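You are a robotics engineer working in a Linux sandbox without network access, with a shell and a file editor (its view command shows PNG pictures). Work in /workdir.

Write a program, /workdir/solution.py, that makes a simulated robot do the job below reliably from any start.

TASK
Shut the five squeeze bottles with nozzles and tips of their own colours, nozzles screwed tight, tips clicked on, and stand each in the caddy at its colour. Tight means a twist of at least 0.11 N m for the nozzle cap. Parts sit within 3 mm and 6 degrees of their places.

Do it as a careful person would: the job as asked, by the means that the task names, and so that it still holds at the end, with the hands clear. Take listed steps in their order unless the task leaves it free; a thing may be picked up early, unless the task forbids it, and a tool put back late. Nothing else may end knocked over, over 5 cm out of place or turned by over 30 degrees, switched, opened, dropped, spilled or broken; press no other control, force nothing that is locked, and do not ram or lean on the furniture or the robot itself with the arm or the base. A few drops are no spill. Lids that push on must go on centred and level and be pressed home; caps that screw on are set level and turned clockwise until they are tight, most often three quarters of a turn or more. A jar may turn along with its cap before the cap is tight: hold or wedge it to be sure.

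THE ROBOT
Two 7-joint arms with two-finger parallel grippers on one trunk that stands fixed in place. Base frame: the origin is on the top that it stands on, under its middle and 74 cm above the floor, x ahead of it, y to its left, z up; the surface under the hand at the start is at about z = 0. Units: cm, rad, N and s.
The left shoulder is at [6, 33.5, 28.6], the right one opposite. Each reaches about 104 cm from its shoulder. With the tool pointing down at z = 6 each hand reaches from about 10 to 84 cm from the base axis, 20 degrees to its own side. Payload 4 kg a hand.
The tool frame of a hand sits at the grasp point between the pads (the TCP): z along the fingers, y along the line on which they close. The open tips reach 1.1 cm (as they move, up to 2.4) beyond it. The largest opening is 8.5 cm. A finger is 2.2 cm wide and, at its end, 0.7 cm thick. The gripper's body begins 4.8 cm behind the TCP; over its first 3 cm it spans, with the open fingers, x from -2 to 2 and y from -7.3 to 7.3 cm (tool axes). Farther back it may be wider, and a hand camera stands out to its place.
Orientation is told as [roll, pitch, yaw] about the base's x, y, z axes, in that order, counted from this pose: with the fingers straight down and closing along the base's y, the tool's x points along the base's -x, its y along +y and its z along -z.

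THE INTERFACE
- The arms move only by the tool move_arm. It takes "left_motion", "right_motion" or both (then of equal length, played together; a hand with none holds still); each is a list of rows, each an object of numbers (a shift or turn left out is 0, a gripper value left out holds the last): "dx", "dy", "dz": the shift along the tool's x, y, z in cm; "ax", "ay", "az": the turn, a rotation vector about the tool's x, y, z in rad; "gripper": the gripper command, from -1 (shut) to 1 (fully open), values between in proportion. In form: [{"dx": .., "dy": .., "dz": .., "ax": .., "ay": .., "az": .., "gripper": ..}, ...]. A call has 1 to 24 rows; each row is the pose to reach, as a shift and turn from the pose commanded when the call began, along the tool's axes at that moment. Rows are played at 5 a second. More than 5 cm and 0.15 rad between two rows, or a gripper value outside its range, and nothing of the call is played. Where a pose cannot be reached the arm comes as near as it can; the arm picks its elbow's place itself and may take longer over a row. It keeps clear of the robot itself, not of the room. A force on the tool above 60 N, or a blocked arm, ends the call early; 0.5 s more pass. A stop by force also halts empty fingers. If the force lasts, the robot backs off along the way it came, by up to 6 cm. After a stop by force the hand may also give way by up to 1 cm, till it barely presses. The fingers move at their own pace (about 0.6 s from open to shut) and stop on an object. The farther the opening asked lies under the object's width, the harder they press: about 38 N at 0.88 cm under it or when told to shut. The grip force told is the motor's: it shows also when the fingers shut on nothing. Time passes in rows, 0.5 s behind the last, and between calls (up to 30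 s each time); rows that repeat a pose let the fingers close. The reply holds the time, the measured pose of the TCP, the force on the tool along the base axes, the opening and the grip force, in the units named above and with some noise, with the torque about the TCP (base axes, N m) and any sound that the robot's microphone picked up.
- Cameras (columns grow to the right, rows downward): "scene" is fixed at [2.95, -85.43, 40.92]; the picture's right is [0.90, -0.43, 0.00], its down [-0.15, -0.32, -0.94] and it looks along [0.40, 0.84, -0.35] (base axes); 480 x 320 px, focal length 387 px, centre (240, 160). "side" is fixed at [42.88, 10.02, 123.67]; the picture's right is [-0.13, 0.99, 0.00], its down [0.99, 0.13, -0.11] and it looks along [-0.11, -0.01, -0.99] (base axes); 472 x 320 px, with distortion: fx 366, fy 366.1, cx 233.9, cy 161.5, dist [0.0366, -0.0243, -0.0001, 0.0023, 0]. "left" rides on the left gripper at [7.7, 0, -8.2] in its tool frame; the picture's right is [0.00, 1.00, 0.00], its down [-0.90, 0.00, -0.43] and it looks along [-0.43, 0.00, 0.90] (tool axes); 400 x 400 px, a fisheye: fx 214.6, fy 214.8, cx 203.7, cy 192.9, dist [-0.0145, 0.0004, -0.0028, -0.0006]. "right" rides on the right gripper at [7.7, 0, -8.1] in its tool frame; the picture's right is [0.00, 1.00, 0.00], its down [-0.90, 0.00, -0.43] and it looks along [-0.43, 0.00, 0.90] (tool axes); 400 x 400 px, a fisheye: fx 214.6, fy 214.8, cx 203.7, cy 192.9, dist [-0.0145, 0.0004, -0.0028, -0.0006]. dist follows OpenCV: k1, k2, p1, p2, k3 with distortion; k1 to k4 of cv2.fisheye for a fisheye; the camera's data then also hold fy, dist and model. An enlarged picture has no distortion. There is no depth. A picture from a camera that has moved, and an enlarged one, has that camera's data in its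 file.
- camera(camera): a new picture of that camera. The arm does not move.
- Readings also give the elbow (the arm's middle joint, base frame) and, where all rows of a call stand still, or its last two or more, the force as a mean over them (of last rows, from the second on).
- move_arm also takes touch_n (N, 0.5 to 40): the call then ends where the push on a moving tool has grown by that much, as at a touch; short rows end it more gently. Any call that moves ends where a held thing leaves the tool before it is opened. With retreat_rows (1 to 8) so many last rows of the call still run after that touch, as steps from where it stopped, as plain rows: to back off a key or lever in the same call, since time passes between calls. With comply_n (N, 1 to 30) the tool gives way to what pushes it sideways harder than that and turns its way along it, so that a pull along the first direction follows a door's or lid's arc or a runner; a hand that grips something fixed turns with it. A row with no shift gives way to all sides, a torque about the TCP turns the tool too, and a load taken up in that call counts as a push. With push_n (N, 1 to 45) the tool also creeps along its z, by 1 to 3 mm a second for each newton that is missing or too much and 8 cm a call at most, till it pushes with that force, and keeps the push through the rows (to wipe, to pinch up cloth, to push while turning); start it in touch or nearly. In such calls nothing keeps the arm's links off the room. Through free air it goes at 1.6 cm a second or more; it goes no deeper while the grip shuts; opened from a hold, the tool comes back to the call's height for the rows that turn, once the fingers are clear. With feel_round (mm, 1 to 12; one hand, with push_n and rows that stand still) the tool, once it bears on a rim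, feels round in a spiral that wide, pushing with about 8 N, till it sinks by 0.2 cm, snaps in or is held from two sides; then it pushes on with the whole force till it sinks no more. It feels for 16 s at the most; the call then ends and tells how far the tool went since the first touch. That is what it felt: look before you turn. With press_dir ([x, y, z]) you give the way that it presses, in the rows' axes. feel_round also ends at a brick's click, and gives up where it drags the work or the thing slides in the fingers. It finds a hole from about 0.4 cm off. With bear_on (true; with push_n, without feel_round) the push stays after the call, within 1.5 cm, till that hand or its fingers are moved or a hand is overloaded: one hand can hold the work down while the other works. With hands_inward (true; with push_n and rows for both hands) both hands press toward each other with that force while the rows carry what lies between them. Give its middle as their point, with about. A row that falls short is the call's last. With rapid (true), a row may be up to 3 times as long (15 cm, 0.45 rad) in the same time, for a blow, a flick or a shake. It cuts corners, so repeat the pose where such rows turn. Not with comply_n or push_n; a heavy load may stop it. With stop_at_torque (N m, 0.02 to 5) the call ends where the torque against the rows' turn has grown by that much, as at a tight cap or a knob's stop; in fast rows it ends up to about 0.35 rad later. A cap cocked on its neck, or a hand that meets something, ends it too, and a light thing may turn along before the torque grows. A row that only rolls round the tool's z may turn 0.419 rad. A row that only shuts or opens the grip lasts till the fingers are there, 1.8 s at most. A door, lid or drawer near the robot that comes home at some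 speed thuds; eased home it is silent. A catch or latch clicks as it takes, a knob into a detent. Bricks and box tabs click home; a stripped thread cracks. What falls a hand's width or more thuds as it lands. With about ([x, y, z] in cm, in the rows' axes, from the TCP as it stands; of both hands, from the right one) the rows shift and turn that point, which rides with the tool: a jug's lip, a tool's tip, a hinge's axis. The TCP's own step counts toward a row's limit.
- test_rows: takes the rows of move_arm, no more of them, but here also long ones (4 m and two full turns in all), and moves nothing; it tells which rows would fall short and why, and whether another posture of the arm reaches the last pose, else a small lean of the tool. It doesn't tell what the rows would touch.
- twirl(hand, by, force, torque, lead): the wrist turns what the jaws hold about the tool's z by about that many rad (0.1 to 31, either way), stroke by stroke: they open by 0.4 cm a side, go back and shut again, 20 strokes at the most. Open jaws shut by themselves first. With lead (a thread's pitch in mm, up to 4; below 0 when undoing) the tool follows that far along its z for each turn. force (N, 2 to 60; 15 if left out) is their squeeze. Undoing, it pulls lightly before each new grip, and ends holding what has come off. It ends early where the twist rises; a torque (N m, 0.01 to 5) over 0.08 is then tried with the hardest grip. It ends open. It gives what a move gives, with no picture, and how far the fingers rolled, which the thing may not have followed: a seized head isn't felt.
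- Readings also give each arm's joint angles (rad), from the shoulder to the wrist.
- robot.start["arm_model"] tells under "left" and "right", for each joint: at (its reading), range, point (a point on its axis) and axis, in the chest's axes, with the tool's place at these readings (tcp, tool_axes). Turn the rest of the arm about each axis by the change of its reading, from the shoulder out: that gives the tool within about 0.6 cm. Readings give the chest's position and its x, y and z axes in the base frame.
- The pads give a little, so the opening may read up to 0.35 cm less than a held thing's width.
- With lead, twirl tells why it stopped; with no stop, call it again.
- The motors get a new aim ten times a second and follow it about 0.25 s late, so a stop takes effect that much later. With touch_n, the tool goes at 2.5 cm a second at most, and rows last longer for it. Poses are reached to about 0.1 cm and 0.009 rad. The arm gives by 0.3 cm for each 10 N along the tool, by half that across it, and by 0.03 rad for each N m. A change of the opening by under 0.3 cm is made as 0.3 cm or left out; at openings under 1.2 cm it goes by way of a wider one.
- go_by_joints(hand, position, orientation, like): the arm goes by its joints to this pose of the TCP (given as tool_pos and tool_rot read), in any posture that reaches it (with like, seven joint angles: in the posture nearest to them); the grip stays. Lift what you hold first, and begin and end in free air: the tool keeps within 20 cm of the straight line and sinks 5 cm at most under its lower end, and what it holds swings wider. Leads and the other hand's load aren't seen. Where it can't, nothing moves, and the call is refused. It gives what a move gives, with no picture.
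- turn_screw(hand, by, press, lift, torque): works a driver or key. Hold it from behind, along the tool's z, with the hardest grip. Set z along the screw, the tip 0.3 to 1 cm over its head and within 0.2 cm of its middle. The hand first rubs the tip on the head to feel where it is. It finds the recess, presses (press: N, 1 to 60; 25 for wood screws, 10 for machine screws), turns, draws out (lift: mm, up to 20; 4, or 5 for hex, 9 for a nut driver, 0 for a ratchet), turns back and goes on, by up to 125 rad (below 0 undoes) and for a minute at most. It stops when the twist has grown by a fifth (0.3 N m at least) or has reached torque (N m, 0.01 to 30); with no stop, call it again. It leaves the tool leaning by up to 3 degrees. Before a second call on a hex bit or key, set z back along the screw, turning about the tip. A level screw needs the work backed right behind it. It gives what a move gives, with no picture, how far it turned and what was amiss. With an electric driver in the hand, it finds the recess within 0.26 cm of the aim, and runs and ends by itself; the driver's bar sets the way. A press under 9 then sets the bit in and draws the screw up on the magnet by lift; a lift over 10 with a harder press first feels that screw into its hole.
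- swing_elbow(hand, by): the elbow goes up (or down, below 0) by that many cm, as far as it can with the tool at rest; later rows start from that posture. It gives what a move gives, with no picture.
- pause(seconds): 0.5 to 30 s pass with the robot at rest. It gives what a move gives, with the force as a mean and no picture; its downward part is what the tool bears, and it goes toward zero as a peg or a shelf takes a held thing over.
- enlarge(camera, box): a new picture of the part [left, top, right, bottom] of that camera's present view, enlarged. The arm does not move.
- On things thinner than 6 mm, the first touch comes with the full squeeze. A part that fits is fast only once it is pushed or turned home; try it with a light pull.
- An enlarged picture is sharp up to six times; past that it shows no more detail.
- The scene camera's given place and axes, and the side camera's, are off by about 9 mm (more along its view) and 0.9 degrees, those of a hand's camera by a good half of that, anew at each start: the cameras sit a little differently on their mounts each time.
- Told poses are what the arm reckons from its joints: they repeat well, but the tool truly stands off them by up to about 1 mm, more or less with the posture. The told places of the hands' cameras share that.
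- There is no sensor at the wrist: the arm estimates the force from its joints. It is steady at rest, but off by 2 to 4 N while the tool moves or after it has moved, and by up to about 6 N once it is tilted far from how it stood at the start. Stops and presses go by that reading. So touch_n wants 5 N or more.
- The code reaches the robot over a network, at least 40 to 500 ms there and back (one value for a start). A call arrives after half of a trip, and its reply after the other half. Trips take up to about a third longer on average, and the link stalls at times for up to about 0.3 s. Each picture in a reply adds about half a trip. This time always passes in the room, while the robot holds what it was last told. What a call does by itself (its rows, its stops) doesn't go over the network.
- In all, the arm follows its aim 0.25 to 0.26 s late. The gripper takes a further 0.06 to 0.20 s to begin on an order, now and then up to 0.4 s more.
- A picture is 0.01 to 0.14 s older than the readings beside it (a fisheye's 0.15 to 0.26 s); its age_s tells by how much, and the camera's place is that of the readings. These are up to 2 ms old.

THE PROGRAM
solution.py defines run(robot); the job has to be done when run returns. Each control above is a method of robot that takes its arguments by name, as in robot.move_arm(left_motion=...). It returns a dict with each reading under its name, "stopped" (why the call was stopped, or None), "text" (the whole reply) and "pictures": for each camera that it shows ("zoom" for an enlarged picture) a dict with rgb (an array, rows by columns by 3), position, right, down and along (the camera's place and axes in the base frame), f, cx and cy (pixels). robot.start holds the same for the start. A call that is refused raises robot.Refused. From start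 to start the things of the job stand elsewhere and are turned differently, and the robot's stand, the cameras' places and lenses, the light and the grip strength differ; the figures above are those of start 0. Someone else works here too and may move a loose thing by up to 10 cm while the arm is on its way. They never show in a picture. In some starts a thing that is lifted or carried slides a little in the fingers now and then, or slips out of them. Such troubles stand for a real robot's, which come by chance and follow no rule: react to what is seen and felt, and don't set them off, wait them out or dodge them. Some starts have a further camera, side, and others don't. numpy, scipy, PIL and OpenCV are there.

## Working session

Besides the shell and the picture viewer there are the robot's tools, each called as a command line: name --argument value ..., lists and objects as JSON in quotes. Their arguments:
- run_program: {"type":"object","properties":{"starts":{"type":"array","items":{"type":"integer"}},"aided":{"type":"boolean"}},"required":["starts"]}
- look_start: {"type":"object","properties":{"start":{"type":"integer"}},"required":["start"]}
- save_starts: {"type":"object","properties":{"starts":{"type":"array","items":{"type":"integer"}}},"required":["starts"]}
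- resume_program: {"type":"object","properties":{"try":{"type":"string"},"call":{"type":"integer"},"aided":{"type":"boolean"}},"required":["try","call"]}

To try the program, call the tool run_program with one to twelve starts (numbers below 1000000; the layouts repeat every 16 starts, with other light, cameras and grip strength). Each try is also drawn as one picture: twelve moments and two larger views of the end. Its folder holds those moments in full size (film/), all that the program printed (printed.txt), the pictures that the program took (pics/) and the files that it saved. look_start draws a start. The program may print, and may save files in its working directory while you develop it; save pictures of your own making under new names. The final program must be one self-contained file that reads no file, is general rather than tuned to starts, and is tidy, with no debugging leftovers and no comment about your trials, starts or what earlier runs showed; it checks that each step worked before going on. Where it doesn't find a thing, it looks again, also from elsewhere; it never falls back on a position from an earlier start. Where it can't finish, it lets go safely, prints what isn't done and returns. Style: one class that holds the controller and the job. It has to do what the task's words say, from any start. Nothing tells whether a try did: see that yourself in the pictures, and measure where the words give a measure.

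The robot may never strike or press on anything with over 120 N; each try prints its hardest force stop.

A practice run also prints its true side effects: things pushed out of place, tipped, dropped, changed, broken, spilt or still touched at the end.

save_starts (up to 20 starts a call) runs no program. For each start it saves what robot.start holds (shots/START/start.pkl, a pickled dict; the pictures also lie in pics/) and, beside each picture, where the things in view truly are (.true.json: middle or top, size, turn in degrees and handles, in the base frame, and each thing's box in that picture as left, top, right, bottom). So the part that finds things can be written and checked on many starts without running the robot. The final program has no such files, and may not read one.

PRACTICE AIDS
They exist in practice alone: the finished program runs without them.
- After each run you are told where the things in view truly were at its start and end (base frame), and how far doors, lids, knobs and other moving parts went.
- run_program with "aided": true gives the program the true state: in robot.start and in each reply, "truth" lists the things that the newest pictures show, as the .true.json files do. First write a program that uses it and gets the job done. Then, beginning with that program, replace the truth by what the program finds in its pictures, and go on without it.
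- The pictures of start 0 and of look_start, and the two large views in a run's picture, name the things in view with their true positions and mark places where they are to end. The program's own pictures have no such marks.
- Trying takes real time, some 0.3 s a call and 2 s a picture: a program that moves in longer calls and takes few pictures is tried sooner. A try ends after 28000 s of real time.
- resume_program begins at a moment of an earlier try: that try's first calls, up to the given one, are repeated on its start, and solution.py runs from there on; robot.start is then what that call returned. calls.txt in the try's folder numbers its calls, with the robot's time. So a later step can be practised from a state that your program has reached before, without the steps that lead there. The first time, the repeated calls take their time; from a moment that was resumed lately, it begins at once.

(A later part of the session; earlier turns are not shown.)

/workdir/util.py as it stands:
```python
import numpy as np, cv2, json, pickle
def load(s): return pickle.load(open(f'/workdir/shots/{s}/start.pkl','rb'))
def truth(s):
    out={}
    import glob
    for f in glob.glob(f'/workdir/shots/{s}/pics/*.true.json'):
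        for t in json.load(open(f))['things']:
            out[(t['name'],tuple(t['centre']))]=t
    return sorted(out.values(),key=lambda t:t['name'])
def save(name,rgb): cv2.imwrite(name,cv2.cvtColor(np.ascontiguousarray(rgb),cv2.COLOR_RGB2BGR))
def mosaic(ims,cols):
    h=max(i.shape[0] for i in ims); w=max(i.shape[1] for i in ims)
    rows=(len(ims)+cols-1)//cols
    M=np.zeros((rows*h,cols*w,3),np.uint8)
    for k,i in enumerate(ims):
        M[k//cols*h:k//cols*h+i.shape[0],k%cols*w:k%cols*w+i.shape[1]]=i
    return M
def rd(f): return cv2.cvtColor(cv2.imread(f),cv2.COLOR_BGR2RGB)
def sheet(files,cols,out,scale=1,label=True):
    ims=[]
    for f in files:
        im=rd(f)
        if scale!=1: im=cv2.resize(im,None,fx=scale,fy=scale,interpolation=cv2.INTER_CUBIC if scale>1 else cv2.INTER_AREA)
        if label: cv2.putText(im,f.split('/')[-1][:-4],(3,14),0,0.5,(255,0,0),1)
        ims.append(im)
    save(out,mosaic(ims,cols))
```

```bash
cd /workdir && cat src/40_hand.py; cat t67.py dry.py
```

```text
    # ------------------------------------------------------------------ picking up and putting down

    @staticmethod
    def pinch(point, axes, bite, width):
        """The tool pose that has the point between its pads, a bite over their lowest corner."""
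        up, reach = axes[2] * [1, 0, 1], finger_reach(width)
        line = np.array([-1.1 * np.sign(up[0]), 0, reach]) + bite * up + np.outer(np.linspace(-4, 4, 161), [up[2], 0, -up[0]])
        on_pad = (np.abs(line[:, 0]) <= 1.1) & (line[:, 2] <= reach)
        return pose_of(point - axes @ line[on_pad].mean(0), axes)

    def from_top(self, thing, azimuth, tilt=0.):
        """The pose and width of a grasp on a standing thing; a bottle with a tight nozzle is taken by that."""
        if thing.kind != 'bottle':
            radius, height, bite = RADIUS[thing.kind], .9, .7
            if thing.axis[2] < 0:
                height = .85 if thing.kind == 'nozzle' else 1.
                bite = 1. if thing.kind == 'nozzle' else .7
        elif TIGHT_NOZZLE in thing.mounted:
            radius, height, bite = RADIUS['nozzle'], 10.7, .7
        else:
            radius, height, bite = RADIUS['bottle'], 8., .5 if thing.mounted else 1.4
        axes = turn_between(UP, thing.axis * np.sign(thing.axis[2])) @ tool_axes(azimuth, tilt)
        return self.pinch(thing.base + height * thing.axis, axes, bite, 2 * radius), 2 * radius

    def grasps(self, thing):
        """Ways to take the thing, as (pose, width, cost).

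        Beside something tall, the hand can lean away round a lying thing's axis.  A part in a tight corner can also
        be taken askew, which serves to move it elsewhere.
        """
        if stands(thing):
            for azimuth, tilt in itertools.product(np.arange(24) * np.pi / 12, (0, -22, 22, -45, 45)):
                yield *self.from_top(thing, azimuth, np.radians(tilt)), abs(tilt) / 25
            return
        radius, support, azimuth = RADIUS[thing.kind], self.support(thing), azimuth_of(thing.axis)
        holds = {'bottle': (HOLD_HEIGHT, 7, 2.5), 'nozzle': (.9, 1.3, .5), 'tip': (1.15, 1.55, .7, 1.95)}[thing.kind]
        slope = np.arcsin(thing.axis[2]) if thing.kind == 'bottle' else 0
        manners = [(1.8, 0, 0), (.3, 0, 1.5)] + [(bite, sign * roll, cost) for bite, roll, cost in ((.8, .26, 2), (.45, .47, 3)) for sign in (-1, 1)]
        for (rank, hold), side, tilt, (bite, roll, cost) in itertools.product(enumerate(holds), (0, 1), range(-45, 46, 15), manners):
            point = thing.base + hold * thing.axis
            bite = min(bite, point[2] - support - .2 - (radius + 1) * abs(np.sin(roll)))
            axes = tool_axes(azimuth + side * np.pi, np.radians(tilt) - (-1) ** side * slope)
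            if bite > .25:
                rolled = pose_of(point, turn(roll * thing.axis)) @ self.pinch(np.zeros(3), axes, bite, 2 * radius)
                yield rolled, 2 * radius, cost + abs(tilt) / 45 + .35 * rank + .3 * side
        if thing.kind == 'bottle':
            return
        point, skin = thing.base + .9 * thing.axis, surface(thing, .2)
        manners = [(0, -.6), (0, .6)] + [(tilt, 0) for tilt in (0, -15, 15, -25, 25, -35, 35, -45, 45, -55, 55)]
        for skew, (tilt, aside) in itertools.product(np.arange(36) * np.pi / 18, manners):
            if abs(np.sin(skew)) > .1:
                pose = self.pinch(point + aside * heading(azimuth + skew), tool_axes(azimuth + skew, np.radians(tilt)),
                                  point[2] - support - .2, 2 * radius)
                x, y, _ = carried(np.linalg.inv(pose), skin).T
                low, high = y[np.abs(x) < 1.4].min(), y[np.abs(x) < 1.4].max()
                yield (shifted(pose, (low + high) / 2 * pose[:3, 1]), high - low,
                       2 + abs(tilt) / 45 + abs(aside) + (high - low - 2 * radius) / 2 + abs(np.sin(2 * skew)))

    def choose_grasp(self, hands, thing, suits, near=None):
        """The best grasp that is clear, within reach and suits what is to follow; None if there is none.

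        Grasps that are turned like the pose near come first.
        """
        def first_cost(grasp):
            pose, _, cost = grasp
            return cost + (0 if near is None else 3 * min(1., np.linalg.norm(pose[:3, :3] - near[:3, :3])))

        self.redraw(without=key_of(thing))
        best, verdicts = None, {}
        for grasp in sorted(self.grasps(thing), key=first_cost):
            (pose, width, _), cost = grasp, first_cost(grasp)
            if best and cost > best.cost:
                break
            path = np.array([backed(pose, by) for by in (0, 1, 2.5, 5, 8, 12)])
            gaps = list(itertools.takewhile(lambda gap: self.hand_room(path, round(width, 1) + 2 * gap).min() > 0, (0, .3, .5, .75, 1.1)))
            if len(gaps) < 2:
                continue
            poses, held = [backed(pose, 12), backed(pose, 5), pose, shifted(pose, 10 * UP)], moved(thing, np.linalg.inv(pose))
            for hand in hands:
                total = cost + 1.5 * (1.1 - gaps[-1]) + min(self.postures(hand, poses)[1], default=np.inf)
                manner = hand, *np.round(np.r_[held.axis, held.base], 1)
                if total < (best.cost if best else np.inf):
                    if manner not in verdicts:
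                        verdicts[manner] = suits(hand, held)
                    if verdicts[manner]:
                        best = Record(hand=hand, pose=pose, poses=poses, width=width, cost=total,
                                      opening=width + 2 * np.clip(gaps[-1] - .2, .3, .8))
        self.redraw()
        return best

    def approach(self, hands, key, suits):
        """Brings a hand over the thing and looks at it until the grasp is sure; None if no grasp suits."""
        for _ in range(7):
            if key in self.lost:
                self.search(key)
            thing = self.things[key]
            grasp = self.choose_grasp(hands, thing, suits)
            if not grasp:
                return None
            hand, radius = grasp.hand, {'bottle': 10, 'nozzle': 4.5, 'tip': 3.5}[thing.kind]
            centre = middle(thing) + thing.axis * 2 * bool(thing.mounted)
            self.grip(hand, grasp.opening)
            try:
                self.travel(hand, grasp.poses)
                views = [self.close_view(hand, centre, radius)]
                seen = self.examine(thing, views)
                if seen:
                    self.go(hand, grasp.poses[1])
                    views.append(self.close_view(hand, centre, radius))
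                    seen = self.examine(thing, views)
            except NoWay:
                continue
            if not seen:
                self.doubt(key)
                continue
            self.things[key] = seen
            grasp = self.choose_grasp([hand], seen, suits, near=grasp.pose)
            if grasp:
                shift, twist = self.error_to(hand, grasp.poses[1])
                if np.linalg.norm(shift) < 2.5 and np.linalg.norm(twist) < .3:
                    return grasp
            self.go(hand, backed(self.tool(hand), 7))
        self.doubt(key)
        raise Setback(f'no sure grasp on the {key[1]} {key[0]} was found')

    def pick(self, hands, key, suits):
        """Picks the thing up and tells with which hand; None if no grasp suits."""
        grasp = self.approach(hands, key, suits)
        if not grasp:
            return None
        hand, thing = grasp.hand, self.things[key]
        if abs(self.opening(hand) - grasp.opening) > .3:
            self.grip(hand, grasp.opening)
        self.go(hand, backed(grasp.pose, 4), .1)
        if self.feel(hand, grasp.pose) > .25 or not self.close_on(hand, min(grasp.width, 2 * RADIUS[thing.kind]), grasp.width):
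            self.failures[hand].append(grasp.pose)
            if self.opening(hand) < .5:
                self.doubt(key)
            raise Setback(f'the {hand} hand did not get the {key[1]} {key[0]}', thing.base)
        self.take_hold(hand, self.things.pop(key))
        self.held[hand] = between_pads(self.held[hand])
        self.redraw()
        self.lift(hand, shifted(self.tool(hand), 4 * UP))
        self.check_load(hand)
        return hand

    def close_on(self, hand, *widths):
        """Shuts the fingers and tells whether they stop at that width, or between those widths."""
        return min(widths) - .4 < self.grip(hand, 0) < max(widths) + .2

    def check_load(self, hand):
        """Looks at how the load sits between the fingers now; it may have turned or sunk, but cannot have risen."""
        thing = self.load(hand)
        view = self.close_view(hand, middle(thing), {'bottle': 10, 'nozzle': 4, 'tip': 3}[thing.kind])
        (seen,), share = self.track([thing], [view], [(.1, .15, .03)])
        if share > .4 and middle(seen)[2] < middle(thing)[2] + .6:
            self.take_hold(hand, seen)
            self.held[hand] = between_pads(self.held[hand])

    @staticmethod
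    def placing(held, point, up, spin):
        """The tool pose that has the held thing's base at the point and its axis along up."""
        axes = frame_about(up) @ turn(spin * UP) @ frame_about(held.axis).T
        return pose_of(point - axes @ held.base, axes)

    def puttings(self, hand, held, upright, stations):
        """The ways to put a held thing down, standing or lying, at each station in turn; the easiest first.

        A small part may also be set down aslant, to tip over flat.
        """
        width = self.grip_width[hand] if self.held[hand] else 2 * RADIUS[held.kind]
        flat = unit(held.axis * held.axis[2] - UP + [1e-6, 0, 0])
        ups = [held.axis] if upright else [flat] + [unit(flat - UP)] * int(held.kind != 'bottle' and flat[2] > -.8)
        rests = [Record(axis=up, base=middle(held) + up * ((surface(held, .3) - middle(held)) @ up).min()) for up in ups]
        for place in stations:
            plans = []
            for (rank, rest), spin in itertools.product(enumerate(rests), np.arange(16) * np.pi / 8):
                pose = self.placing(rest, place, UP, spin)
                drop = max(0, place[2] + .2 - carried(pose, hand_points(width)[0])[:, 2].min())
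                poses = [shifted(pose, (drop + 6) * UP), shifted(pose, drop * UP), backed(shifted(pose, drop * UP), 9)]
                if drop < 1.5 and self.hand_room(np.array(poses + [backed(poses[1], 4)]), width + 1.8).min() > 0:
                    plans += [Record(poses=poses, cost=cost + rank, place=place, drop=drop, result=self.at_rest(moved(held, pose)))
                              for cost in self.postures(hand, poses)[1][:1]]
            yield from sorted(plans, key=lambda plan: plan.cost)[:6]

    def stations_for(self, thing, upright):
        return self.stations({'bottle': 3 if upright else 7, 'nozzle': 3.5, 'tip': 2.5}[thing.kind])

    def put_down(self, hand, upright=None, handy=bool):
        """Puts the hand's load on a free place, if possible so that it is handy there.

        Unless told, a bottle that is held from above is to stand, and all else is to lie.
        """
        held = self.held[hand]
        stays_up = held.kind == 'bottle' and held.axis[2] < -.6
        for upright in (stays_up, not stays_up) if upright is None else (upright,):
            plans = list(self.puttings(hand, held, upright, self.stations_for(held, upright)))
            if plans:
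                break
        else:
            raise Setback('there is no place to put it down')
        plans.sort(key=lambda plan: plan.cost > 3)
        plan = next((plan for plan in plans if handy(plan.result)), plans[self.random.integers(len(plans))])
        self.blocked.append(plan.place)
        self.travel(hand, plan.poses)
        self.check_load(hand)
        plan = min(self.puttings(hand, self.held[hand], upright, [plan.place]), default=plan,
                   key=lambda other: np.linalg.norm(other.poses[0] - plan.poses[0]))
        self.travel(hand, plan.poses)
        depth = .15 if plan.drop else 1.2
        if (self.feel(hand, shifted(plan.poses[1], .8 * UP), .5) > .5
                or self.feel(hand, shifted(plan.poses[1], -depth * UP), .12) > depth + .7):
            self.go(hand, plan.poses[0])
            raise Setback('the place was not free', plan.place)
        self.blocked.pop()
        self.release(hand, 9)

    def at_rest(self, thing):
        """The thing as it comes to stand or lie when it is let go just over its support."""
        rested = pointed(thing, UP * np.sign(thing.axis[2]) if stands(thing) else heading(azimuth_of(thing.axis)))
        return moved(rested, pose_of((self.support(thing) - lowest(rested)) * UP))

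    def release(self, hand, retreat):
        thing = self.let_go(hand)
        self.things[key_of(thing)] = self.at_rest(thing)
        self.redraw()
        self.grip(hand, self.opening(hand) + 1.5)
        self.go(hand, backed(self.tool(hand), retreat))

    def relocate(self, key, handy):
        """Moves a thing to a free place where it is handy, and tells whether it could; a standing bottle stays standing if it can."""
        thing = self.things[key]
        for upright in (True, False) if thing.kind == 'bottle' and stands(thing) else (False,):
            stations = self.stations_for(thing, upright)
            hand = self.pick(self.free_hands(), key, lambda hand, held: any(self.puttings(hand, between_pads(held), upright, stations)))
            if hand:
                self.put_down(hand, upright, handy)
                return True
        return False

    def grasp_cost(self, hands, key, things):
        """How hard the thing would be to take if the table held these things."""
        actual, self.things = self.things, things
        grasp = self.choose_grasp(hands, actual[key], anyhow)
        self.things = actual
        self.redraw()
        return grasp.cost if grasp else np.inf

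    def rearrange(self, hands, key, suits):
        """Moves a thing to where these hands find a grasp that suits, or else moves a neighbour that hems it in."""
        if self.relocate(key, lambda result: self.choose_grasp(hands, result, suits)):
            return
        centre = middle(self.things[key])
        neighbours = sorted(self.things.keys() - self.lost - {key},
                            key=lambda other: np.linalg.norm(surface(self.things[other], 1.)[:, :2] - centre[:2], axis=1).min())
        in_way = next((neighbour for count, neighbour in enumerate(neighbours[:7], 1) if self.grasp_cost(
            self.free_hands(), key, {other: self.things[other] for other in neighbours[count:]}) < np.inf), None)
        if not (in_way and self.relocate(in_way, lambda result: np.linalg.norm(middle(result) - centre) > 16)):
            if key[0] == 'tip':
                self.doubt(key)
            raise OutOfReach(f'the {key[1]} {key[0]} cannot be grasped')

    def fetch(self, hands, key, suits):
        """Picks the thing up and tells with which hand; where no grasp suits, only rearranges it."""
        return self.pick(hands, key, suits) or self.rearrange(hands, key, suits)
"""Things that lie against an obstacle, with an empty caddy."""
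from t66 import *
kind=sys.argv[1]; out=[]; import collections; C=collections.Counter()
for run in [r for r in RUNS if r.startswith('033')][::2]:
    j=scene(run); j.things={}; j.redraw(); rng=np.random.default_rng(hash(run[-2:])%1000 if 0 else len(out))
    D={n:CELL*cv2.distanceTransform(np.uint8(~m),cv2.DIST_L2,5) for n,m in dict(stand=(j.stand>0)|(j.furniture==11),caddy=j.on_caddy(map_points()),tall=(j.furniture>.95)&(j.furniture!=2)&(map_points()[...,0]>20),board=(j.furniture>.5)&(j.furniture<2.1)).items()}
    for name in D:
        for _ in range(int(sys.argv[2])):
            while True:
                t=trial(j,kind,rng); P=surface(t,.4); d=D[name][cells(P)].min()
                if 0<d<.5 and middle(t)[0]>3: break
            g=j.choose_grasp(HANDS,t,anyhow); out.append(g); C[name,bool(g)]+=1
            if not g: print(run,name,middle(t),t.axis,{n:round(float(D[n][cells(P)].min()),1) for n in D},flush=True)
print(sorted(C.items()))
"""Dry run of the job with perception stubbed: python dry.py RUN [seed]"""
from dev import *
import os, collections
class Dry(BottleJob):
    def close_view(s,*a): return None
    def wide_view(s,*a): return None
    def examine(s,thing,views): return thing
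    def check_load(s,hand): pass
    def fit_to_both(s,things,*a): return things
    def sight_hole(s,*a): return True
    def sits_on(s,*a): return False
    def take_stock(s,place): s.look_around(s.caddy.pose[:3,3]+4*UP,25,44)
    def update(s,views): pass
    def look_at_work(s):
        b=s.load('left')
        return s.load('right') if s.held['right'] else b.mounted and taken_apart(b)[1]
    def close_on(s,hand,*w): s.grip(hand,min(w)); return True
    def feel(s,hand,pose,step=.3):
        s.move(hand,pose,3); s.snapped=s.held['left'] is None and s.opening(hand)<.1; return 0
    def screw_on(s):
        s.grasp_top(True,True); s.grip('right',4.6); s.go('right',backed(s.tool('right'),13)); s.held['left'].mounted=[TIGHT_NOZZLE]
    def press_tip(s,colour):
        key='bottle',colour
        f=lambda hand,held: held.axis[2]<-.99
        if not s.approach(HANDS,key,f): return s.rearrange(HANDS,key,f)
        s.things[key].mounted[-1]=CLICKED_TIP
    def rearrange(s,hands,key,suits):
        s.notes.append(f'R:{key[0][0]}-{key[1]}')
        if os.environ.get('V'): print('rearrange',key,s.things[key].base,s.things[key].axis,'at work',s.at_work,flush=True)
        if s.notes.count(s.notes[-1])==4: pickle.dump({k:v for k,v in vars(s).items() if k not in ('robot','first_look','swollen')},open('stuck.pkl','wb'))
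        return super().rearrange(hands,key,suits)
    def relocate(s,key,h):
        r=super().relocate(key,h)
        if r and s.notes[-1]!=f'R:{key[0][0]}-{key[1]}': s.notes.append(f'UNBLOCK:{key[0][0]}-{key[1]}')
        return r
    def order(s):
        r=super().order(); s.notes.append('/'.join(c[:2] for c in r)); return r
    def make_way(s,*a):
        r=super().make_way(*a); s.count['park' if r else 'NOPARK']+=1; return r
    def way(s,hand,goal,gap):
        t=time.process_time(); r=super().way(hand,goal,gap); s.count['NOWAY' if not r else 'via' if len(r)>2 else 'direct']+=1
        if not r and os.environ.get('V'): print([[(round(s.headroom(s.outside(hand,q)[0],1.2,.1),1),round(s.headroom(s.outside(hand,q)[1],6,5.1),1)) for q in s.raised(hand,e,gap)] for e in (s.joints(hand),goal)],'noway',hand,gap,s.joints(hand),goal,s.tool(hand)[:3,3],s.forward(hand,goal)[0][:3,3],s.tool(OTHER[hand])[:3,3])
        return r
def scatter(j,seed):
    rng=np.random.default_rng(seed); old=j.things; j.things={}; j.lost=set(); j.redraw()
    for kind in SHAPES:
        for colour in COLOURS:
            for _ in range(9999):
                lo,hi=((3,3),(43,70)) if kind=='bottle' else ((10,-60),(60,22))
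                p=np.r_[rng.uniform(lo,hi),0]; up=rng.random()<(.65 if kind=='bottle' else .05)
                axis=(UP if kind=='bottle' or rng.random()<.5 else -UP) if up else heading(rng.uniform(0,7))
                if kind=='nozzle' and not up and rng.random()<.15: axis=unit(axis-.49*UP)
                t=thing_of(kind,colour,p,axis); P=surface(t,.3); H=np.maximum(j.heights,j.stand)
                near=H[cells((P[::3,None]+(1.2 if kind=='bottle' else .7)*CIRCLE[::9]).reshape(-1,3))]; under=H[cells(P)]
                if near.max()<1 and np.ptp(under)==0:
                    t.base[2]+=under[0]-lowest(t); j.things[kind,colour]=t; j.redraw(); break
def dry(run,seed=None):
    j=fresh(run); j.__class__=Dry; j.notes=[]; j.count=collections.Counter(); t=time.process_time()
    if seed is not None: scatter(j,seed)
    for h in HANDS: j.robot.put(h,j.joints(h))
    j.first_look=lambda: None
    import io; out=io.StringIO()
    with contextlib.redirect_stdout(sys.stdout if os.environ.get('V') else out): j.run()
    lines=collections.Counter(out.getvalue().splitlines())
    print(run,seed,'cpu %.0f gap %.1f'%(time.process_time()-t,j.robot.mingap),dict(j.count),' '.join(j.notes[:12]),'|','; '.join(f'{k} x{n}' if n>1 else k for k,n in lines.items())[:500].replace('all five bottles are shut and stand in the caddy','OK'),flush=True)
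    return j
RUNS=[r for r in sorted(os.listdir('runs')) if os.path.exists(f'runs/{r}/room.pkl') and glob.glob(f'runs/{r}/views/state*')]
if __name__=='__main__':
    for a in sys.argv[1:]:
        if a.startswith('s'): dry([r for r in RUNS if r<'033'][int(a[1:])%len([r for r in RUNS if r<'033'])],int(a[1:]))
        else: dry([r for r in RUNS if r.endswith('start'+a)][-1])
```

```bash
cd /workdir && cat src/50_job.py
```

```text
    # ------------------------------------------------------------------ work on the bottle in the left hand

    def plan_beside_left(self, held, point, up, offsets, opening, wound_back=False):
        """Poses of the right hand that put its load at the point, shifted by each offset, clear of the holding left hand.

        A wrist that is wound back has room for a long clockwise turn.
        """
        holding = self.joints('left') if self.left_is_ready() else self.postures('left', [HOLD_POSE])[0][0]
        options = []
        for spin in np.arange(24) * np.pi / 12:
            pose = self.placing(held, point, up, spin)
            poses = [shifted(pose, offset * up) for offset in offsets]
            joints, costs = self.postures('right', poses)
            if len(joints) and self.hand_room(np.array(poses), opening).min() > 1:
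                camera = unit((carried(pose, LENS[None])[0] - point) * [1, 1, 0])
                options.append((costs[0] + 1.5 * abs(camera @ HOLD_POSE[:3, 2]) ** 2 + 3 * wound_back * max(0, 2.1 - joints[0, 6]), spin, poses))
        theirs = cKDTree(carried(self.forward('left', holding)[0], np.concatenate(hand_points(5.5))))
        for _, _, poses in sorted(options, key=lambda option: option[:2]):
            if theirs.query(carried(np.array(poses), np.concatenate(hand_points(opening))).reshape(-1, 3))[0].min() > .65:
                return poses
        return None

    def left_is_ready(self):
        return np.linalg.norm(self.error_to('left', HOLD_POSE)[0]) < 3

    def present_bottle(self):
        if not self.left_is_ready():
            self.travel('left', [HOLD_POSE], together=True)

    def expected_bottle(self):
        return self.load('left') if self.left_is_ready() else moved(self.held['left'], HOLD_POSE)

    def look_with_both(self, point, radius):
        return [self.close_view(hand, point, radius) for hand in HANDS]

    def fit_to_both(self, things, views, leeways, camera_leeway=.12):
        """A held bottle and a part, if any, as both cameras show them; the larger the leeway, the more the right one counts."""
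        fitted, share = self.track(things, views, leeways, camera_leeway, slides=(1.2, 2.2))
        if share < .35:
            raise Setback(f'the {things[0].colour} bottle does not look as it should')
        return fitted

    def sits_on(self, bottle, state):
        """Whether the left camera shows that part on the bottle in its hand."""
        kind, height = state
        part = thing_of(kind, bottle.colour, bottle.base + height * bottle.axis, bottle.axis)
        (seen,), share = self.track([part], [self.close_view('left', bottle.base + 11.5 * bottle.axis, 6)], [(.15, .15, .02)])
        return share > .45 and np.linalg.norm(seen.base - part.base) < 1

    def look_at_work(self):
        """Looks at the bottle in the left hand; gives the part that the right hand holds over it, or else its topmost part.

        The pads keep the bottle's middle in place, but it may turn between them.
        """
        bottle, part = self.load('left'), self.held['right'] and self.load('right')
        mounted, leeways = bottle.mounted, [(.04, .2, .015), (.2, .2, .03)]
        views = self.look_with_both(bottle.base + 11.5 * bottle.axis, 6)
        if part:
            bottle, part = self.fit_to_both([bottle, part], views, leeways)
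        else:
            bottle, = self.fit_to_both([bottle], views, [(.04, .2, .04)])
            if mounted:
                bottle, part = self.fit_to_both(taken_apart(bottle), views, leeways)
        if mounted and not self.held['right']:
            height, aside = off_axis(part.base, bottle)
            if not self.sits_on(bottle, mounted[-1]) or np.linalg.norm(aside) > .6 or abs(height - mounted[-1][1]) > 1.2:
                if mounted[-1] in (LOOSE_NOZZLE, LOOSE_TIP):
                    self.part_fell_off(self.held['left'], WORK_FOOT)
                raise Setback(f'the {part.colour} {part.kind} is not on the bottle')
        bottle.mounted = mounted
        self.take_hold('left', bottle)
        return part

    def lay_out_parts(self, colour):
        """While both hands are free, finds the parts of that colour and brings them within the right hand's reach."""
        for key in [key for key in (('nozzle', colour), ('tip', colour)) if key in self.things]:
            with contextlib.suppress(OutOfReach):
                if key in self.lost:
                    self.search(key)
                if self.grasp_cost(['right'], key, self.things) > 7:
                    self.rearrange(['right'], key, anyhow)

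    def hold_up_lying(self, colour):
        """The left hand picks the bottle up by its waist and holds it upright."""
        def by_waist(hand, held):
            bottle = moved(held, HOLD_POSE)
            return bottle.axis[2] > .995 and np.linalg.norm(bottle.base - WORK_FOOT) < .5

        if self.fetch(['left'], ('bottle', colour), by_waist):
            self.travel('left', [HOLD_POSE])
            self.at_work = True
            self.check_load('left')

    def hold_up_standing(self, colour):
        """The right hand fetches the bottle and hands it to the left one."""
        def handover(hand, held):
            return -.75 > held.axis[2] and self.plan_beside_left(held, WORK_FOOT, UP, (0, 8), 5.6)

        if not self.fetch(['right'], ('bottle', colour), handover):
            return
        poses = self.plan_beside_left(self.held['right'], WORK_FOOT, UP, (0, 8), 5.6)
        if not poses:
            raise Setback('the bottle cannot be handed over')
        self.travel('right', poses)
        self.travel('left', [backed(HOLD_POSE, 7), HOLD_POSE], together=True)
        self.grip('left', 7)
        for back in (4, 0):
            bottle = self.load('right')
            bottle, = self.fit_to_both([bottle], self.look_with_both(middle(bottle) + bottle.axis, 9), [(.1, .1, .015)], .04)
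            self.take_hold('right', bottle)
            if angle_between(bottle.axis, UP) > .05 or np.linalg.norm(bottle.base - WORK_FOOT) > .15:
                self.go('right', self.aligned('right', WORK_FOOT, UP), .1)
            self.go('left', backed(HOLD_POSE, back), .1)
        if not self.close_on('left', 2 * RADIUS['bottle']):
            raise Setback('the left hand did not get the bottle')
        self.take_hold('left', self.load('right'))
        self.held['right'], self.at_work = None, True
        self.grip('right', self.opening('right') + 1.5)
        self.go('right', backed(self.tool('right'), 8))
        self.look_at_work()

    def aligned(self, hand, point, up):
        """The nearest tool pose that has the load's base at the point and its axis along up."""
        load = self.load(hand)
        rotation = turn_between(load.axis, up)
        return pose_of(point - rotation @ load.base, rotation) @ self.tool(hand)

    def mount(self, state, colour):
        """Sets a nozzle on the bottle's neck, or a tip on the nozzle's spout, and lets go."""
        kind, seat = state
        mouth = LENGTH['bottle'] if kind == 'nozzle' else TIGHT_NOZZLE[1] + LENGTH['nozzle']
        opening = 2 * RADIUS[kind] + 1.4

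        def plan(held):
            bottle = self.expected_bottle()
            if held.axis[2] > .15 or abs(held.axis[1]) > .3:
                return None
            return self.plan_beside_left(held, bottle.base + seat * bottle.axis, bottle.axis, (11, mouth - seat + 1.5, 0), opening)

        if (kind, colour) in self.lost and self.sits_on(self.load('left'), state):
            self.lost.remove((kind, colour))
            del self.things[kind, colour]
            return self.held['left'].mounted.append(state)
        if not self.fetch(['right'], (kind, colour), lambda hand, held: plan(held)):
            return
        poses = plan(self.held['right'])
        if not poses:
            raise Setback(f'the {kind} cannot be set on with this grasp')
        self.travel('right', poses, together=True)
        self.present_bottle()
        self.go('right', poses[1])
        for play in (.08, 0., .3):
            self.line_up(mouth, play)
            bottle, self.snapped = self.load('left'), False
            if self.feel('right', self.aligned('right', bottle.base + (seat - .25) * bottle.axis, bottle.axis), .1) < .62 * (mouth - seat):
                break
            self.go('right', shifted(self.tool('right'), 1.5 * bottle.axis))
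        else:
            raise Setback(f'the {colour} {kind} does not go on')
        self.held['right'] = None
        self.held['left'].mounted.append(CLICKED_TIP if self.snapped and kind == 'tip' else state)
        self.grip('right', opening)
        self.go('right', shifted(self.tool('right'), 6 * bottle.axis))

    def line_up(self, mouth, play):
        """Brings the part in the right hand just over the mouth at that height on the bottle.

        Shadows blur the part's sides, so it counts as lying off the middle of the pads by that play at the most.
        """
        for _ in range(4):
            self.take_hold('right', self.look_at_work())
            self.held['right'] = between_pads(self.held['right'], play)
            bottle, part = self.load('left'), self.load('right')
            along, aside = off_axis(part.base, bottle)
            if np.linalg.norm(aside) < .12 and along < mouth + 1 and angle_between(part.axis, bottle.axis) < .06:
                break
            self.go('right', self.aligned('right', bottle.base + (mouth + .55) * bottle.axis, bottle.axis), .06)

    def grasp_top(self, by_nozzle, wound_back=False):
        """The right hand takes hold of the bottle in the left one from above, by its nozzle or by its body."""
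        def grasp(bottle, azimuth=0.):
            return self.from_top(thing_of('bottle', bottle.colour, bottle.base, bottle.axis,
                                          [TIGHT_NOZZLE] if by_nozzle else bottle.mounted), azimuth)

        bottle = self.expected_bottle()
        pose, width = grasp(bottle)
        poses = self.plan_beside_left(moved(bottle, np.linalg.inv(pose)), bottle.base, bottle.axis, (11, 6, 0), width + 1.8, wound_back)
        if not poses:
            raise Setback('the right hand cannot reach the top of the bottle')
        self.travel('right', poses, together=True)
        self.present_bottle()
        self.grip('right', width + 1.8)
        self.go('right', poses[1])
        self.look_at_work()
        pose = grasp(self.load('left'), azimuth_of(self.tool('right')[:3, 0]))[0]
        self.go('right', backed(pose, 5), .08)
        if self.feel('right', pose, .4) > .3 or not self.close_on('right', width):
            raise Setback('the right hand did not get hold of the top of the bottle')

    def turn_nozzle(self, angle, rows, sink=0., **options):
        """Turns the right hand clockwise and follows the thread; tells why it was stopped, if it was."""
        motion = [{'az': turned, 'dz': sink + turned * THREAD_PITCH / (2 * np.pi)} for turned in np.linspace(0, angle, rows).tolist()]
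        return self.call('move_arm', right_motion=motion, **options)['stopped']

    def twist(self):
        """The clockwise twist on the nozzle as both arms reckon it, apart from a constant error."""
        return (self.reading['right_moment'][2] - self.reading['left_moment'][2]) / 2

    def screw_on(self):
        """Turns the nozzle stroke by stroke, until it is felt to be tight and seen to be down the thread.

        The wrist eases off after a stop, so a short last turn draws the nozzle up again.
        """
        for stroke in range(7):
            self.grasp_top(by_nozzle=True, wound_back=True)
            tight = stroke > 3
            if self.turn_nozzle(STROKE, 24, sink=.15, stop_at_torque=TIGHTENING_TORQUE):
                eased = self.twist()
                self.turn_nozzle(.25, 6)
                tight |= self.twist() - eased > .2
            self.grip('right', 2 * RADIUS['nozzle'] + 1.8)
            self.go('right', backed(self.tool('right'), 6))
            if tight:
                self.held['left'].mounted = [TIGHT_NOZZLE]
                nozzle, bottle = self.look_at_work(), self.load('left')
                if off_axis(nozzle.base, bottle)[0] < TIGHT_NOZZLE[1] + .2 and angle_between(nozzle.axis, bottle.axis) < .08:
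                    return self.go('right', backed(self.tool('right'), 7))
                self.held['left'].mounted = [LOOSE_NOZZLE]
        raise Setback('the nozzle is not tight yet')

    def set_aside(self):
        """The right hand takes the bottle from the left one and stands it on the table."""
        self.grasp_top(by_nozzle=TIGHT_NOZZLE in self.held['left'].mounted)
        self.take_hold('right', self.load('left'))
        self.held['left'], self.at_work = None, False
        self.grip('left', 7)
        self.go('left', backed(self.tool('left'), 7))
        self.put_down('right')

    # ------------------------------------------------------------------ work on the table

    def press_tip(self, colour):
        """Presses the tip with the shut fingers, harder step by step, until it clicks."""
        def straight_down(hand, held):
            return held.axis[2] < -.99

        key = 'bottle', colour
        grasp = self.approach(HANDS, key, straight_down) or self.rearrange(HANDS, key, straight_down)
        if not grasp or LOOSE_TIP not in self.things[key].mounted:
            return
        hand, bottle = grasp.hand, self.things[key]
        contact = pose_of(bottle.base + (LOOSE_TIP[1] + LENGTH['tip'] + finger_reach(0)) * UP, grasp.pose[:3, :3])
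        self.go(hand, backed(contact, 2), .08)
        self.grip(hand, 0)
        self.snapped = False
        self.feel(hand, backed(contact, -.7), .12)
        present = self.error_to(hand, contact)[0][2] > -.5
        for force in (14, 22, 30, 38, 45):
            if present and not self.snapped:
                self.call('move_arm', **{f'{hand}_motion': [{}] * 7}, push_n=force)
        self.go(hand, backed(contact, 3))
        if not present:
            self.part_fell_off(bottle, bottle.base)
        if not self.snapped:
            raise Setback(f'the {colour} tip did not click')
        bottle.mounted[-1] = CLICKED_TIP

    def plan_standing(self, hand, held, colour):
        """Poses that take the held bottle from over the caddy down into its hole; None if there are none."""
        floor = self.seat(colour)
        options = []
        for spin in np.arange(24) * np.pi / 12:
            pose = self.placing(held, floor, UP, spin)
            poses = [shifted(pose, rise * UP) for rise in (17, 10, 4, 0)] + [backed(pose, 9)]
            room = [self.hand_room(np.array(poses + [backed(pose, 4)]), opening).min() > 0 for opening in (4.4, 5.2)]
            costs = self.postures(hand, poses)[1]
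            if room[0] and len(costs):
                camera = unit((carried(pose, LENS[None])[0] - floor) * [1, 1, 0]) @ self.caddy.pose[:3, 1]
                options.append((costs[0] + abs(camera + .75) + (not room[1]), spin, poses))
        return min(options, key=lambda option: option[:2])[2] if options else None

    def seat(self, colour):
        return self.hole(self.caddy.pose, self.caddy.slots[colour]) - (CADDY_SIZE[2] - CADDY_FLOOR) * UP

    def in_caddy(self, colour):
        key = 'bottle', colour
        if key in self.lost or key not in self.things:
            return False
        bottle = self.things[key]
        return CLICKED_TIP in bottle.mounted and bottle.axis[2] > .99 and np.linalg.norm(bottle.base - self.seat(colour)) < .8

    def sight_hole(self, hand, colour):
        """Sets the caddy's place right by the rim of this colour's hole; tells whether that hole is there."""
        hole = self.hole(self.caddy.pose, self.caddy.slots[colour])
        view = self.close_view(hand, hole, 7.5)
        origins, rays = self.rays(view, self.project(view, hole + HOLE_RADIUS * CIRCLE))
        bottles = [self.load(hand)] + [thing for key, thing in self.things.items() if key[0] == 'bottle' and key not in self.lost]
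        ring = CIRCLE[np.min([ray_distance(origins, rays, b.base, b.axis, painted_pieces(b)) for b in bottles], 0) > .3]
        if len(ring) < 14:
            return False
        centre = hole
        for span, width in ((1.2, .25), (.2, .08)):
            centres = centre + np.array(list(itertools.product(*[np.linspace(-span, span, 21)] * 2, [0])))
            contrast = self.rim_contrast([view], centres, width, ring)
            centre = centres[np.argmax(contrast)]
        pose = shifted(self.caddy.pose, centre - hole)
        if contrast.max() < .15 or max(self.labels_seen([view], pose)) < .3:
            return False
        self.caddy.pose = pose
        return True

    def stand_in_caddy(self, colour):
        hand = self.fetch(HANDS, ('bottle', colour), lambda hand, held: held.axis[2] < -.6 and self.plan_standing(hand, held, colour))
        if not hand:
            return
        poses = self.plan_standing(hand, self.held[hand], colour)
        if not poses:
            raise Setback('the hole cannot be reached with this grasp')
        self.travel(hand, poses)
        for rise in (11, 4):
            if not self.sight_hole(hand, colour):
                raise Setback(f'the {colour} hole is not where it was', self.seat(colour))
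            self.check_load(hand)
            self.go(hand, self.aligned(hand, self.seat(colour) + rise * UP, UP), .06)
        target = self.aligned(hand, self.seat(colour) - .3 * UP, UP)
        if self.feel(hand, target, .2) > .6:
            self.call('move_arm', **{f'{hand}_motion': [{}] * 6}, push_n=12, feel_round=4, press_dir=(-self.tool(hand)[2, :3]).tolist())
        if self.load(hand).base[2] > CADDY_FLOOR + .4:
            self.go(hand, shifted(self.tool(hand), 8 * UP))
            raise Setback(f'the {colour} bottle does not go into its hole', self.seat(colour))
        self.release(hand, 9)

    # ------------------------------------------------------------------ the job

    def advance(self, colour):
        """Takes the next step for this colour."""
        key = 'bottle', colour
        if self.at_work:
            mounted = self.held['left'].mounted
            if self.giving_up or len(mounted) == 2:
                self.set_aside()
            elif mounted == [LOOSE_NOZZLE]:
                self.screw_on()
            else:
                self.mount(LOOSE_TIP if mounted else LOOSE_NOZZLE, colour)
        elif key in self.lost:
            self.search(key)
        elif not stands(self.things[key]):
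            self.lay_out_parts(colour)
            self.hold_up_lying(colour)
        elif CLICKED_TIP in self.things[key].mounted:
            self.stand_in_caddy(colour)
        elif LOOSE_TIP in self.things[key].mounted:
            self.press_tip(colour)
        else:
            self.lay_out_parts(colour)
            self.hold_up_standing(colour)

    def among_things(self, hand):
        """Whether the fingers are down by the table or by the other hand's load."""
        tcp, other = self.tool(hand)[:3, 3], OTHER[hand]
        return tcp[2] < 19 or bool(self.held[other] and np.linalg.norm(surface(self.load(other), 1.) - tcp, axis=1).min() < 5)

    def recover(self, setback):
        """Backs the empty hands off, takes stock, and puts down all but the bottle that is held for work."""
        for hand in HANDS:
            if not self.held[hand] and self.among_things(hand):
                self.grip(hand, min(self.opening(hand) + 1.2, FULL_OPENING))
                self.move(hand, backed(self.tool(hand), 7))
        if setback.place is not None:
            self.take_stock(setback.place)
        for hand in ('right', 'left'):
            if self.held[hand] and not (hand == 'left' and self.at_work):
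                self.put_down(hand)

    def empty_hands(self):
        """The last resort: lowers each load from where it is until it rests, and lets go."""
        for hand in HANDS:
            with contextlib.suppress(Setback):
                while self.held[hand]:
                    if self.feel(hand, shifted(self.tool(hand), -5 * UP), .25) > .5:
                        self.release(hand, 7)

    def finish(self, colour):
        """Works on one colour until it is done, or too much has gone wrong with it."""
        self.giving_up, setbacks, pending = False, 0, None
        for steps in range(50):
            try:
                if pending:
                    self.recover(pending)
                    pending = None
                if self.in_caddy(colour) or (self.giving_up and not self.at_work):
                    return
                self.advance(colour)
            except Setback as setback:
                print(f'{colour}: {setback}')
                setbacks, pending = setbacks + 1, setback
                self.giving_up |= isinstance(setback, OutOfReach)
            self.giving_up |= setbacks > 7 or steps > 35
            if setbacks > 12:
                break
        self.empty_hands()

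    def run(self):
        try:
            self.first_look()
            for _ in range(5):
                for colour in self.order():
                    self.finish(colour)
                self.take_stock(self.caddy.pose[:3, 3])
                if not self.undone():
                    break
                self.update(self.survey())
            for hand in HANDS:
                self.make_way(hand)
        except (Setback, ValueError) as trouble:
            print(f'stopped: {trouble}')
            self.empty_hands()
        undone = self.undone()
        print('not done: ' + ', '.join(undone) if undone else 'all five bottles are shut and stand in the caddy')

    def order(self):
        """The colours still to do, in a handy order.

        First come those with parts that a full caddy would hem in, then standing bottles and those near the middle.
        """
        full = self.things | {colour: thing_of('bottle', colour, self.seat(colour), UP, [TIGHT_NOZZLE, CLICKED_TIP]) for colour in COLOURS}

        def priority(colour):
            if ('bottle', colour) in self.lost:
                return np.inf
            bottle = self.things['bottle', colour]
            hemmed_in = any(self.grasp_cost(HANDS, key, full) > 1.5 + self.grasp_cost(HANDS, key, self.things)
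                            for key in self.things.keys() - self.lost if key[1] == colour)
            return np.linalg.norm(bottle.base - WORK_FOOT) + 40 * (not stands(bottle)) - 100 * hemmed_in
        return sorted(self.undone(), key=priority)

    def undone(self):
        return [colour for colour in COLOURS if not self.in_caddy(colour)]


def run(robot):
    BottleJob(robot).run()
```

```bash
cd /workdir && cat dev.py mk.sh t66.py; export OMP_NUM_THREADS=1 OPENBLAS_NUM_THREADS=1; ./mk.sh; (timeout 560 python dry.py s1 s2 s3 s4 > d1.txt 2>&1 &) ; timeout 560 python dry.py s5 s6 s7 s8 > d2.txt 2>&1; sleep 5; cat d1.txt d2.txt
```

```text
import glob,pickle,time,sys
from util import save,mosaic
exec(''.join(open(f).read() for f in sorted(glob.glob('/workdir/src/[0-8]*.py'))))
np.set_printoptions(precision=2,suppress=True,linewidth=220)
class Fake:
    Refused=KeyError
def data(f):
    D=pickle.load(open(f,'rb')); r=Fake(); r.start=D['start']; j=BottleJob(r)
    return j,[Record(**v) for v in D['wide']],[(t,[Record(**v) for v in vs]) for t,vs in D['close']],D['truth']
FILES=sorted(glob.glob('/workdir/runs/01[56]_*/data.pkl'))
def overlay(j,v,things,size=400,width=.25):
    im=v.rgb.copy(); k=size/len(im); im=cv2.resize(im,(size,size),interpolation=cv2.INTER_AREA if k<1 else cv2.INTER_CUBIC)
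    if not hasattr(v,'hands'): v.hands=[]
    def dots(P,c):
        for p in ((j.project(v,P)+.5)*k).astype(int):
            if (p>=0).all() and (p<size).all(): im[p[1],p[0]]=c
    for col in {t.colour for t in things}:
        th=[t for t in things if t.colour==col]
        L,n=j.edges(v,th,width); dots(L[:,:3]+10*L[:,3:6],(0,255,0)); dots(j.silhouette(v,th)[0],(255,0,0))
    return im
import util
def view(run,n):
    d=pickle.load(open(f'/workdir/runs/{run}/views/{n}.pkl','rb')); d['rgb']=cv2.imdecode(d.pop('png'),1); d.pop('hsv',0); return Record(**d)
def job_of(run):
    r=Fake(); r.start=pickle.load(open(f'/workdir/runs/{run}/views/start.pkl','rb')); return BottleJob(r)
def look(run,cached=True):
    import os
    j=job_of(run); V=[view(run,n) for n in range(1,15)]; j.survey=lambda: V
    f=f'/workdir/runs/{run}/cal.pkl'
    if cached and os.path.exists(f):
        j.lens_error,P=pickle.load(open(f,'rb')); j.calibrate=lambda v: P
    else:
        P=j.calibrate(V); pickle.dump((j.lens_error,P),open(f,'wb')); j.calibrate=lambda v: P
    j.first_look(); return j,V
def ortho(j,W):
    O=np.array([np.stack([j.from_above(v,v.rgb[...,k].astype('f4'),.9) for k in range(3)],-1) for v in W]); O[O.max(-1)<60]=np.nan
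    with warnings.catch_warnings():
        warnings.simplefilter('ignore'); O=np.nan_to_num(np.nanmedian(O,0)).astype('u1')
    for lv,col in ((.5,(255,0,0)),(1.45,(0,0,255))):
        cv2.drawContours(O,cv2.findContours(np.uint8(j.furniture>lv),cv2.RETR_LIST,cv2.CHAIN_APPROX_NONE)[0],-1,col,1)
    return O[130:540,130:930]
NAME={'bottle': 'squeeze bottle', 'nozzle': 'nozzle cap', 'tip': 'tip cap'}
def state(run,n):
    j=job_of(run); vars(j).update(pickle.load(open(f'/workdir/runs/{run}/views/state{n}.pkl','rb'))); j.failures={h:[] for h in HANDS}; j.redraw(); return j
class Kinematic:
    """A robot that only moves."""
    class Refused(Exception): pass
    def __init__(s,j): s.j=j; s.calls=0; s.mingap=9
    def put(s,hand,q):
        j=s.j; r=dict(j.reading); P=j.forward(hand,q)[0]
        r[f'{hand}_joint angles']=list(q); r[f'{hand}_tool_pos']=list(P[:3,3])
        with warnings.catch_warnings():
            warnings.simplefilter('ignore'); r[f'{hand}_tool_rot']=list(Rotation.from_matrix(P[:3,:3]@FINGERS_DOWN).as_euler('xyz'))
        r['stopped']=None; j.reading=r; s.calls+=1
        if max(np.linalg.norm(j.tool(h)[:3,3]-WORK_FOOT-8*UP) for h in HANDS)>14: s.mingap=min(s.mingap,j.arm_gap(hand,q))
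        return r
    def go_by_joints(s,hand,position,orientation,like):
        s.mingap=min(s.mingap,s.j.arm_gap(hand,between([s.j.joints(hand),np.array(like)])))
        return s.put(hand,np.array(like))
    def move_arm(s,**k):
        j=s.j; hand='left' if 'left_motion' in k else 'right'; P0=j.tool(hand); r=j.reading
        for row in k[f'{hand}_motion']:
            if 'gripper' in row: r=dict(j.reading); r[f'{hand}_gripper_width']=(row['gripper']+1)*4.25; r['stopped']=None; j.reading=r; continue
            P=P0@pose_of([row.get(a,0) for a in ('dx','dy','dz')],turn([row.get(a,0) for a in ('ax','ay','az')]))
            o=j.inverse(hand,P[None])[0]; r=s.put(hand,o[np.argmin(np.abs(o-j.joints(hand)).sum(1))])
        return r
def fresh(run,n=None):
    import os
    ns=sorted(int(f[5:-4]) for f in os.listdir(f'/workdir/runs/{run}/views') if f.startswith('state'))
    j=state(run,ns[0] if n is None else max(k for k in ns if k<=n))
    if os.path.exists(f'/workdir/runs/{run}/room.pkl'):
        j.furniture=np.maximum(np.where((j.furniture==np.float32(.9))|(j.furniture==2),j.furniture,0),pickle.load(open(f'/workdir/runs/{run}/room.pkl','rb')))
    j.stand=job_of(run).stand; j.redraw(); j.robot=Kinematic(j); j.random=np.random.default_rng(0)
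    for h in HANDS:
        if j.held[h]: j.reading=dict(j.reading); j.reading[f'{h}_gripper_width']=j.grip_width[h]
    return j
#!/bin/bash
# usage: mk.sh [extra file]  -> development build
cd /workdir; cat src/[0-9]*.py $1 > solution.py; python -m py_compile solution.py
"""Share of places at which a lying thing cannot be grasped, near the end of a job."""
from raw import *
def scene(run):
    things,lost,caddy,lens,furn=pickle.load(open(f'ref/{run}.pkl','rb'))
    j=any_views(run)[0] if 0 else (raw_job(run) if run.startswith('038') else job_of(run))
    j.caddy=caddy; j.furniture=np.maximum(np.float32(furn).round(2),pillar(*MAST_BRACKET)); j.things={}; j.lost=set()
    for c in list(COLOURS)[:3]: j.things['bottle',c]=thing_of('bottle',c,j.seat(c),UP,[TIGHT_NOZZLE,CLICKED_TIP])
    j.redraw(); return j
def trial(j,kind,rng):
    while True:
        p=np.r_[rng.uniform((3,-40),(56,55)),0]; t=thing_of(kind,'purple',p,heading(rng.uniform(0,7))); P=surface(t,.4); under=np.maximum(j.heights,j.stand)[cells(P)]
        if under.max()<1 and np.ptp(under)==0: t.base[2]+=under[0]-lowest(t); return t
if __name__=='__main__':
    kind=sys.argv[1]; out=[]
    for run in [r for r in RUNS if r.startswith('033')][::2]:
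        j=scene(run); rng=np.random.default_rng(1)
        for _ in range(int(sys.argv[2])):
            t=trial(j,kind,rng); g=j.choose_grasp(HANDS,t,anyhow); out.append((run,t,g and g.cost))
            if not g:
                P=surface(t,.4); near=lambda m: (CELL*cv2.distanceTransform(np.uint8(~m),cv2.DIST_L2,5))[cells(P)].min()
                print(run,middle(t),t.axis,'stand %.1f caddy %.1f tall %.1f'%(near(j.stand>0),near(j.on_caddy(map_points())),near((j.furniture>3)&(map_points()[...,0]>20))),flush=True)
    print(kind,'ungraspable %.3f'%np.mean([c is None for _,_,c in out]))
028_start10 1 cpu 49 gap 2.4 {'direct': 133, 'park': 22, 'via': 1} te/pu/or/ye/pi R:b-orange R:b-yellow R:b-pink | OK
028_start13 2 cpu 55 gap 2.4 {'direct': 141, 'park': 24, 'via': 1} pu/te/pi/ye/or R:b-purple R:t-teal R:b-teal R:n-teal R:b-pink R:b-yellow | OK
028_start5 3 cpu 62 gap 2.4 {'direct': 138, 'park': 21, 'via': 3} te/ye/pi/pu/or R:b-teal R:t-teal R:b-yellow R:b-pink R:b-purple R:t-purple | OK
028_start7 4 cpu 52 gap 2.2 {'direct': 137, 'park': 22, 'via': 3} pu/or/te/pi/ye R:b-purple R:b-orange R:t-orange R:b-teal R:b-pink | OK
028_start8 5 cpu 59 gap 2.4 {'direct': 137, 'park': 22, 'via': 7} ye/or/pi/pu/te R:n-yellow R:b-orange R:b-pink R:b-purple R:n-teal R:t-teal | OK
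029_start0 6 cpu 58 gap 2.4 {'direct': 155, 'park': 26, 'via': 2} pu/te/ye/pi/or R:b-teal R:n-teal R:t-teal R:b-yellow R:b-pink R:n-pink R:n-orange | OK
029_start11 7 cpu 47 gap 2.4 {'direct': 138, 'park': 24, 'via': 1} te/pu/or/ye/pi R:n-purple R:t-purple R:b-orange R:b-yellow | OK
029_start12 8 cpu 57 gap 2.3 {'direct': 151, 'park': 24, 'via': 2} or/pu/ye/te/pi R:b-purple R:t-purple R:b-yellow R:n-yellow R:b-teal R:b-pink R:t-pink | OK
```

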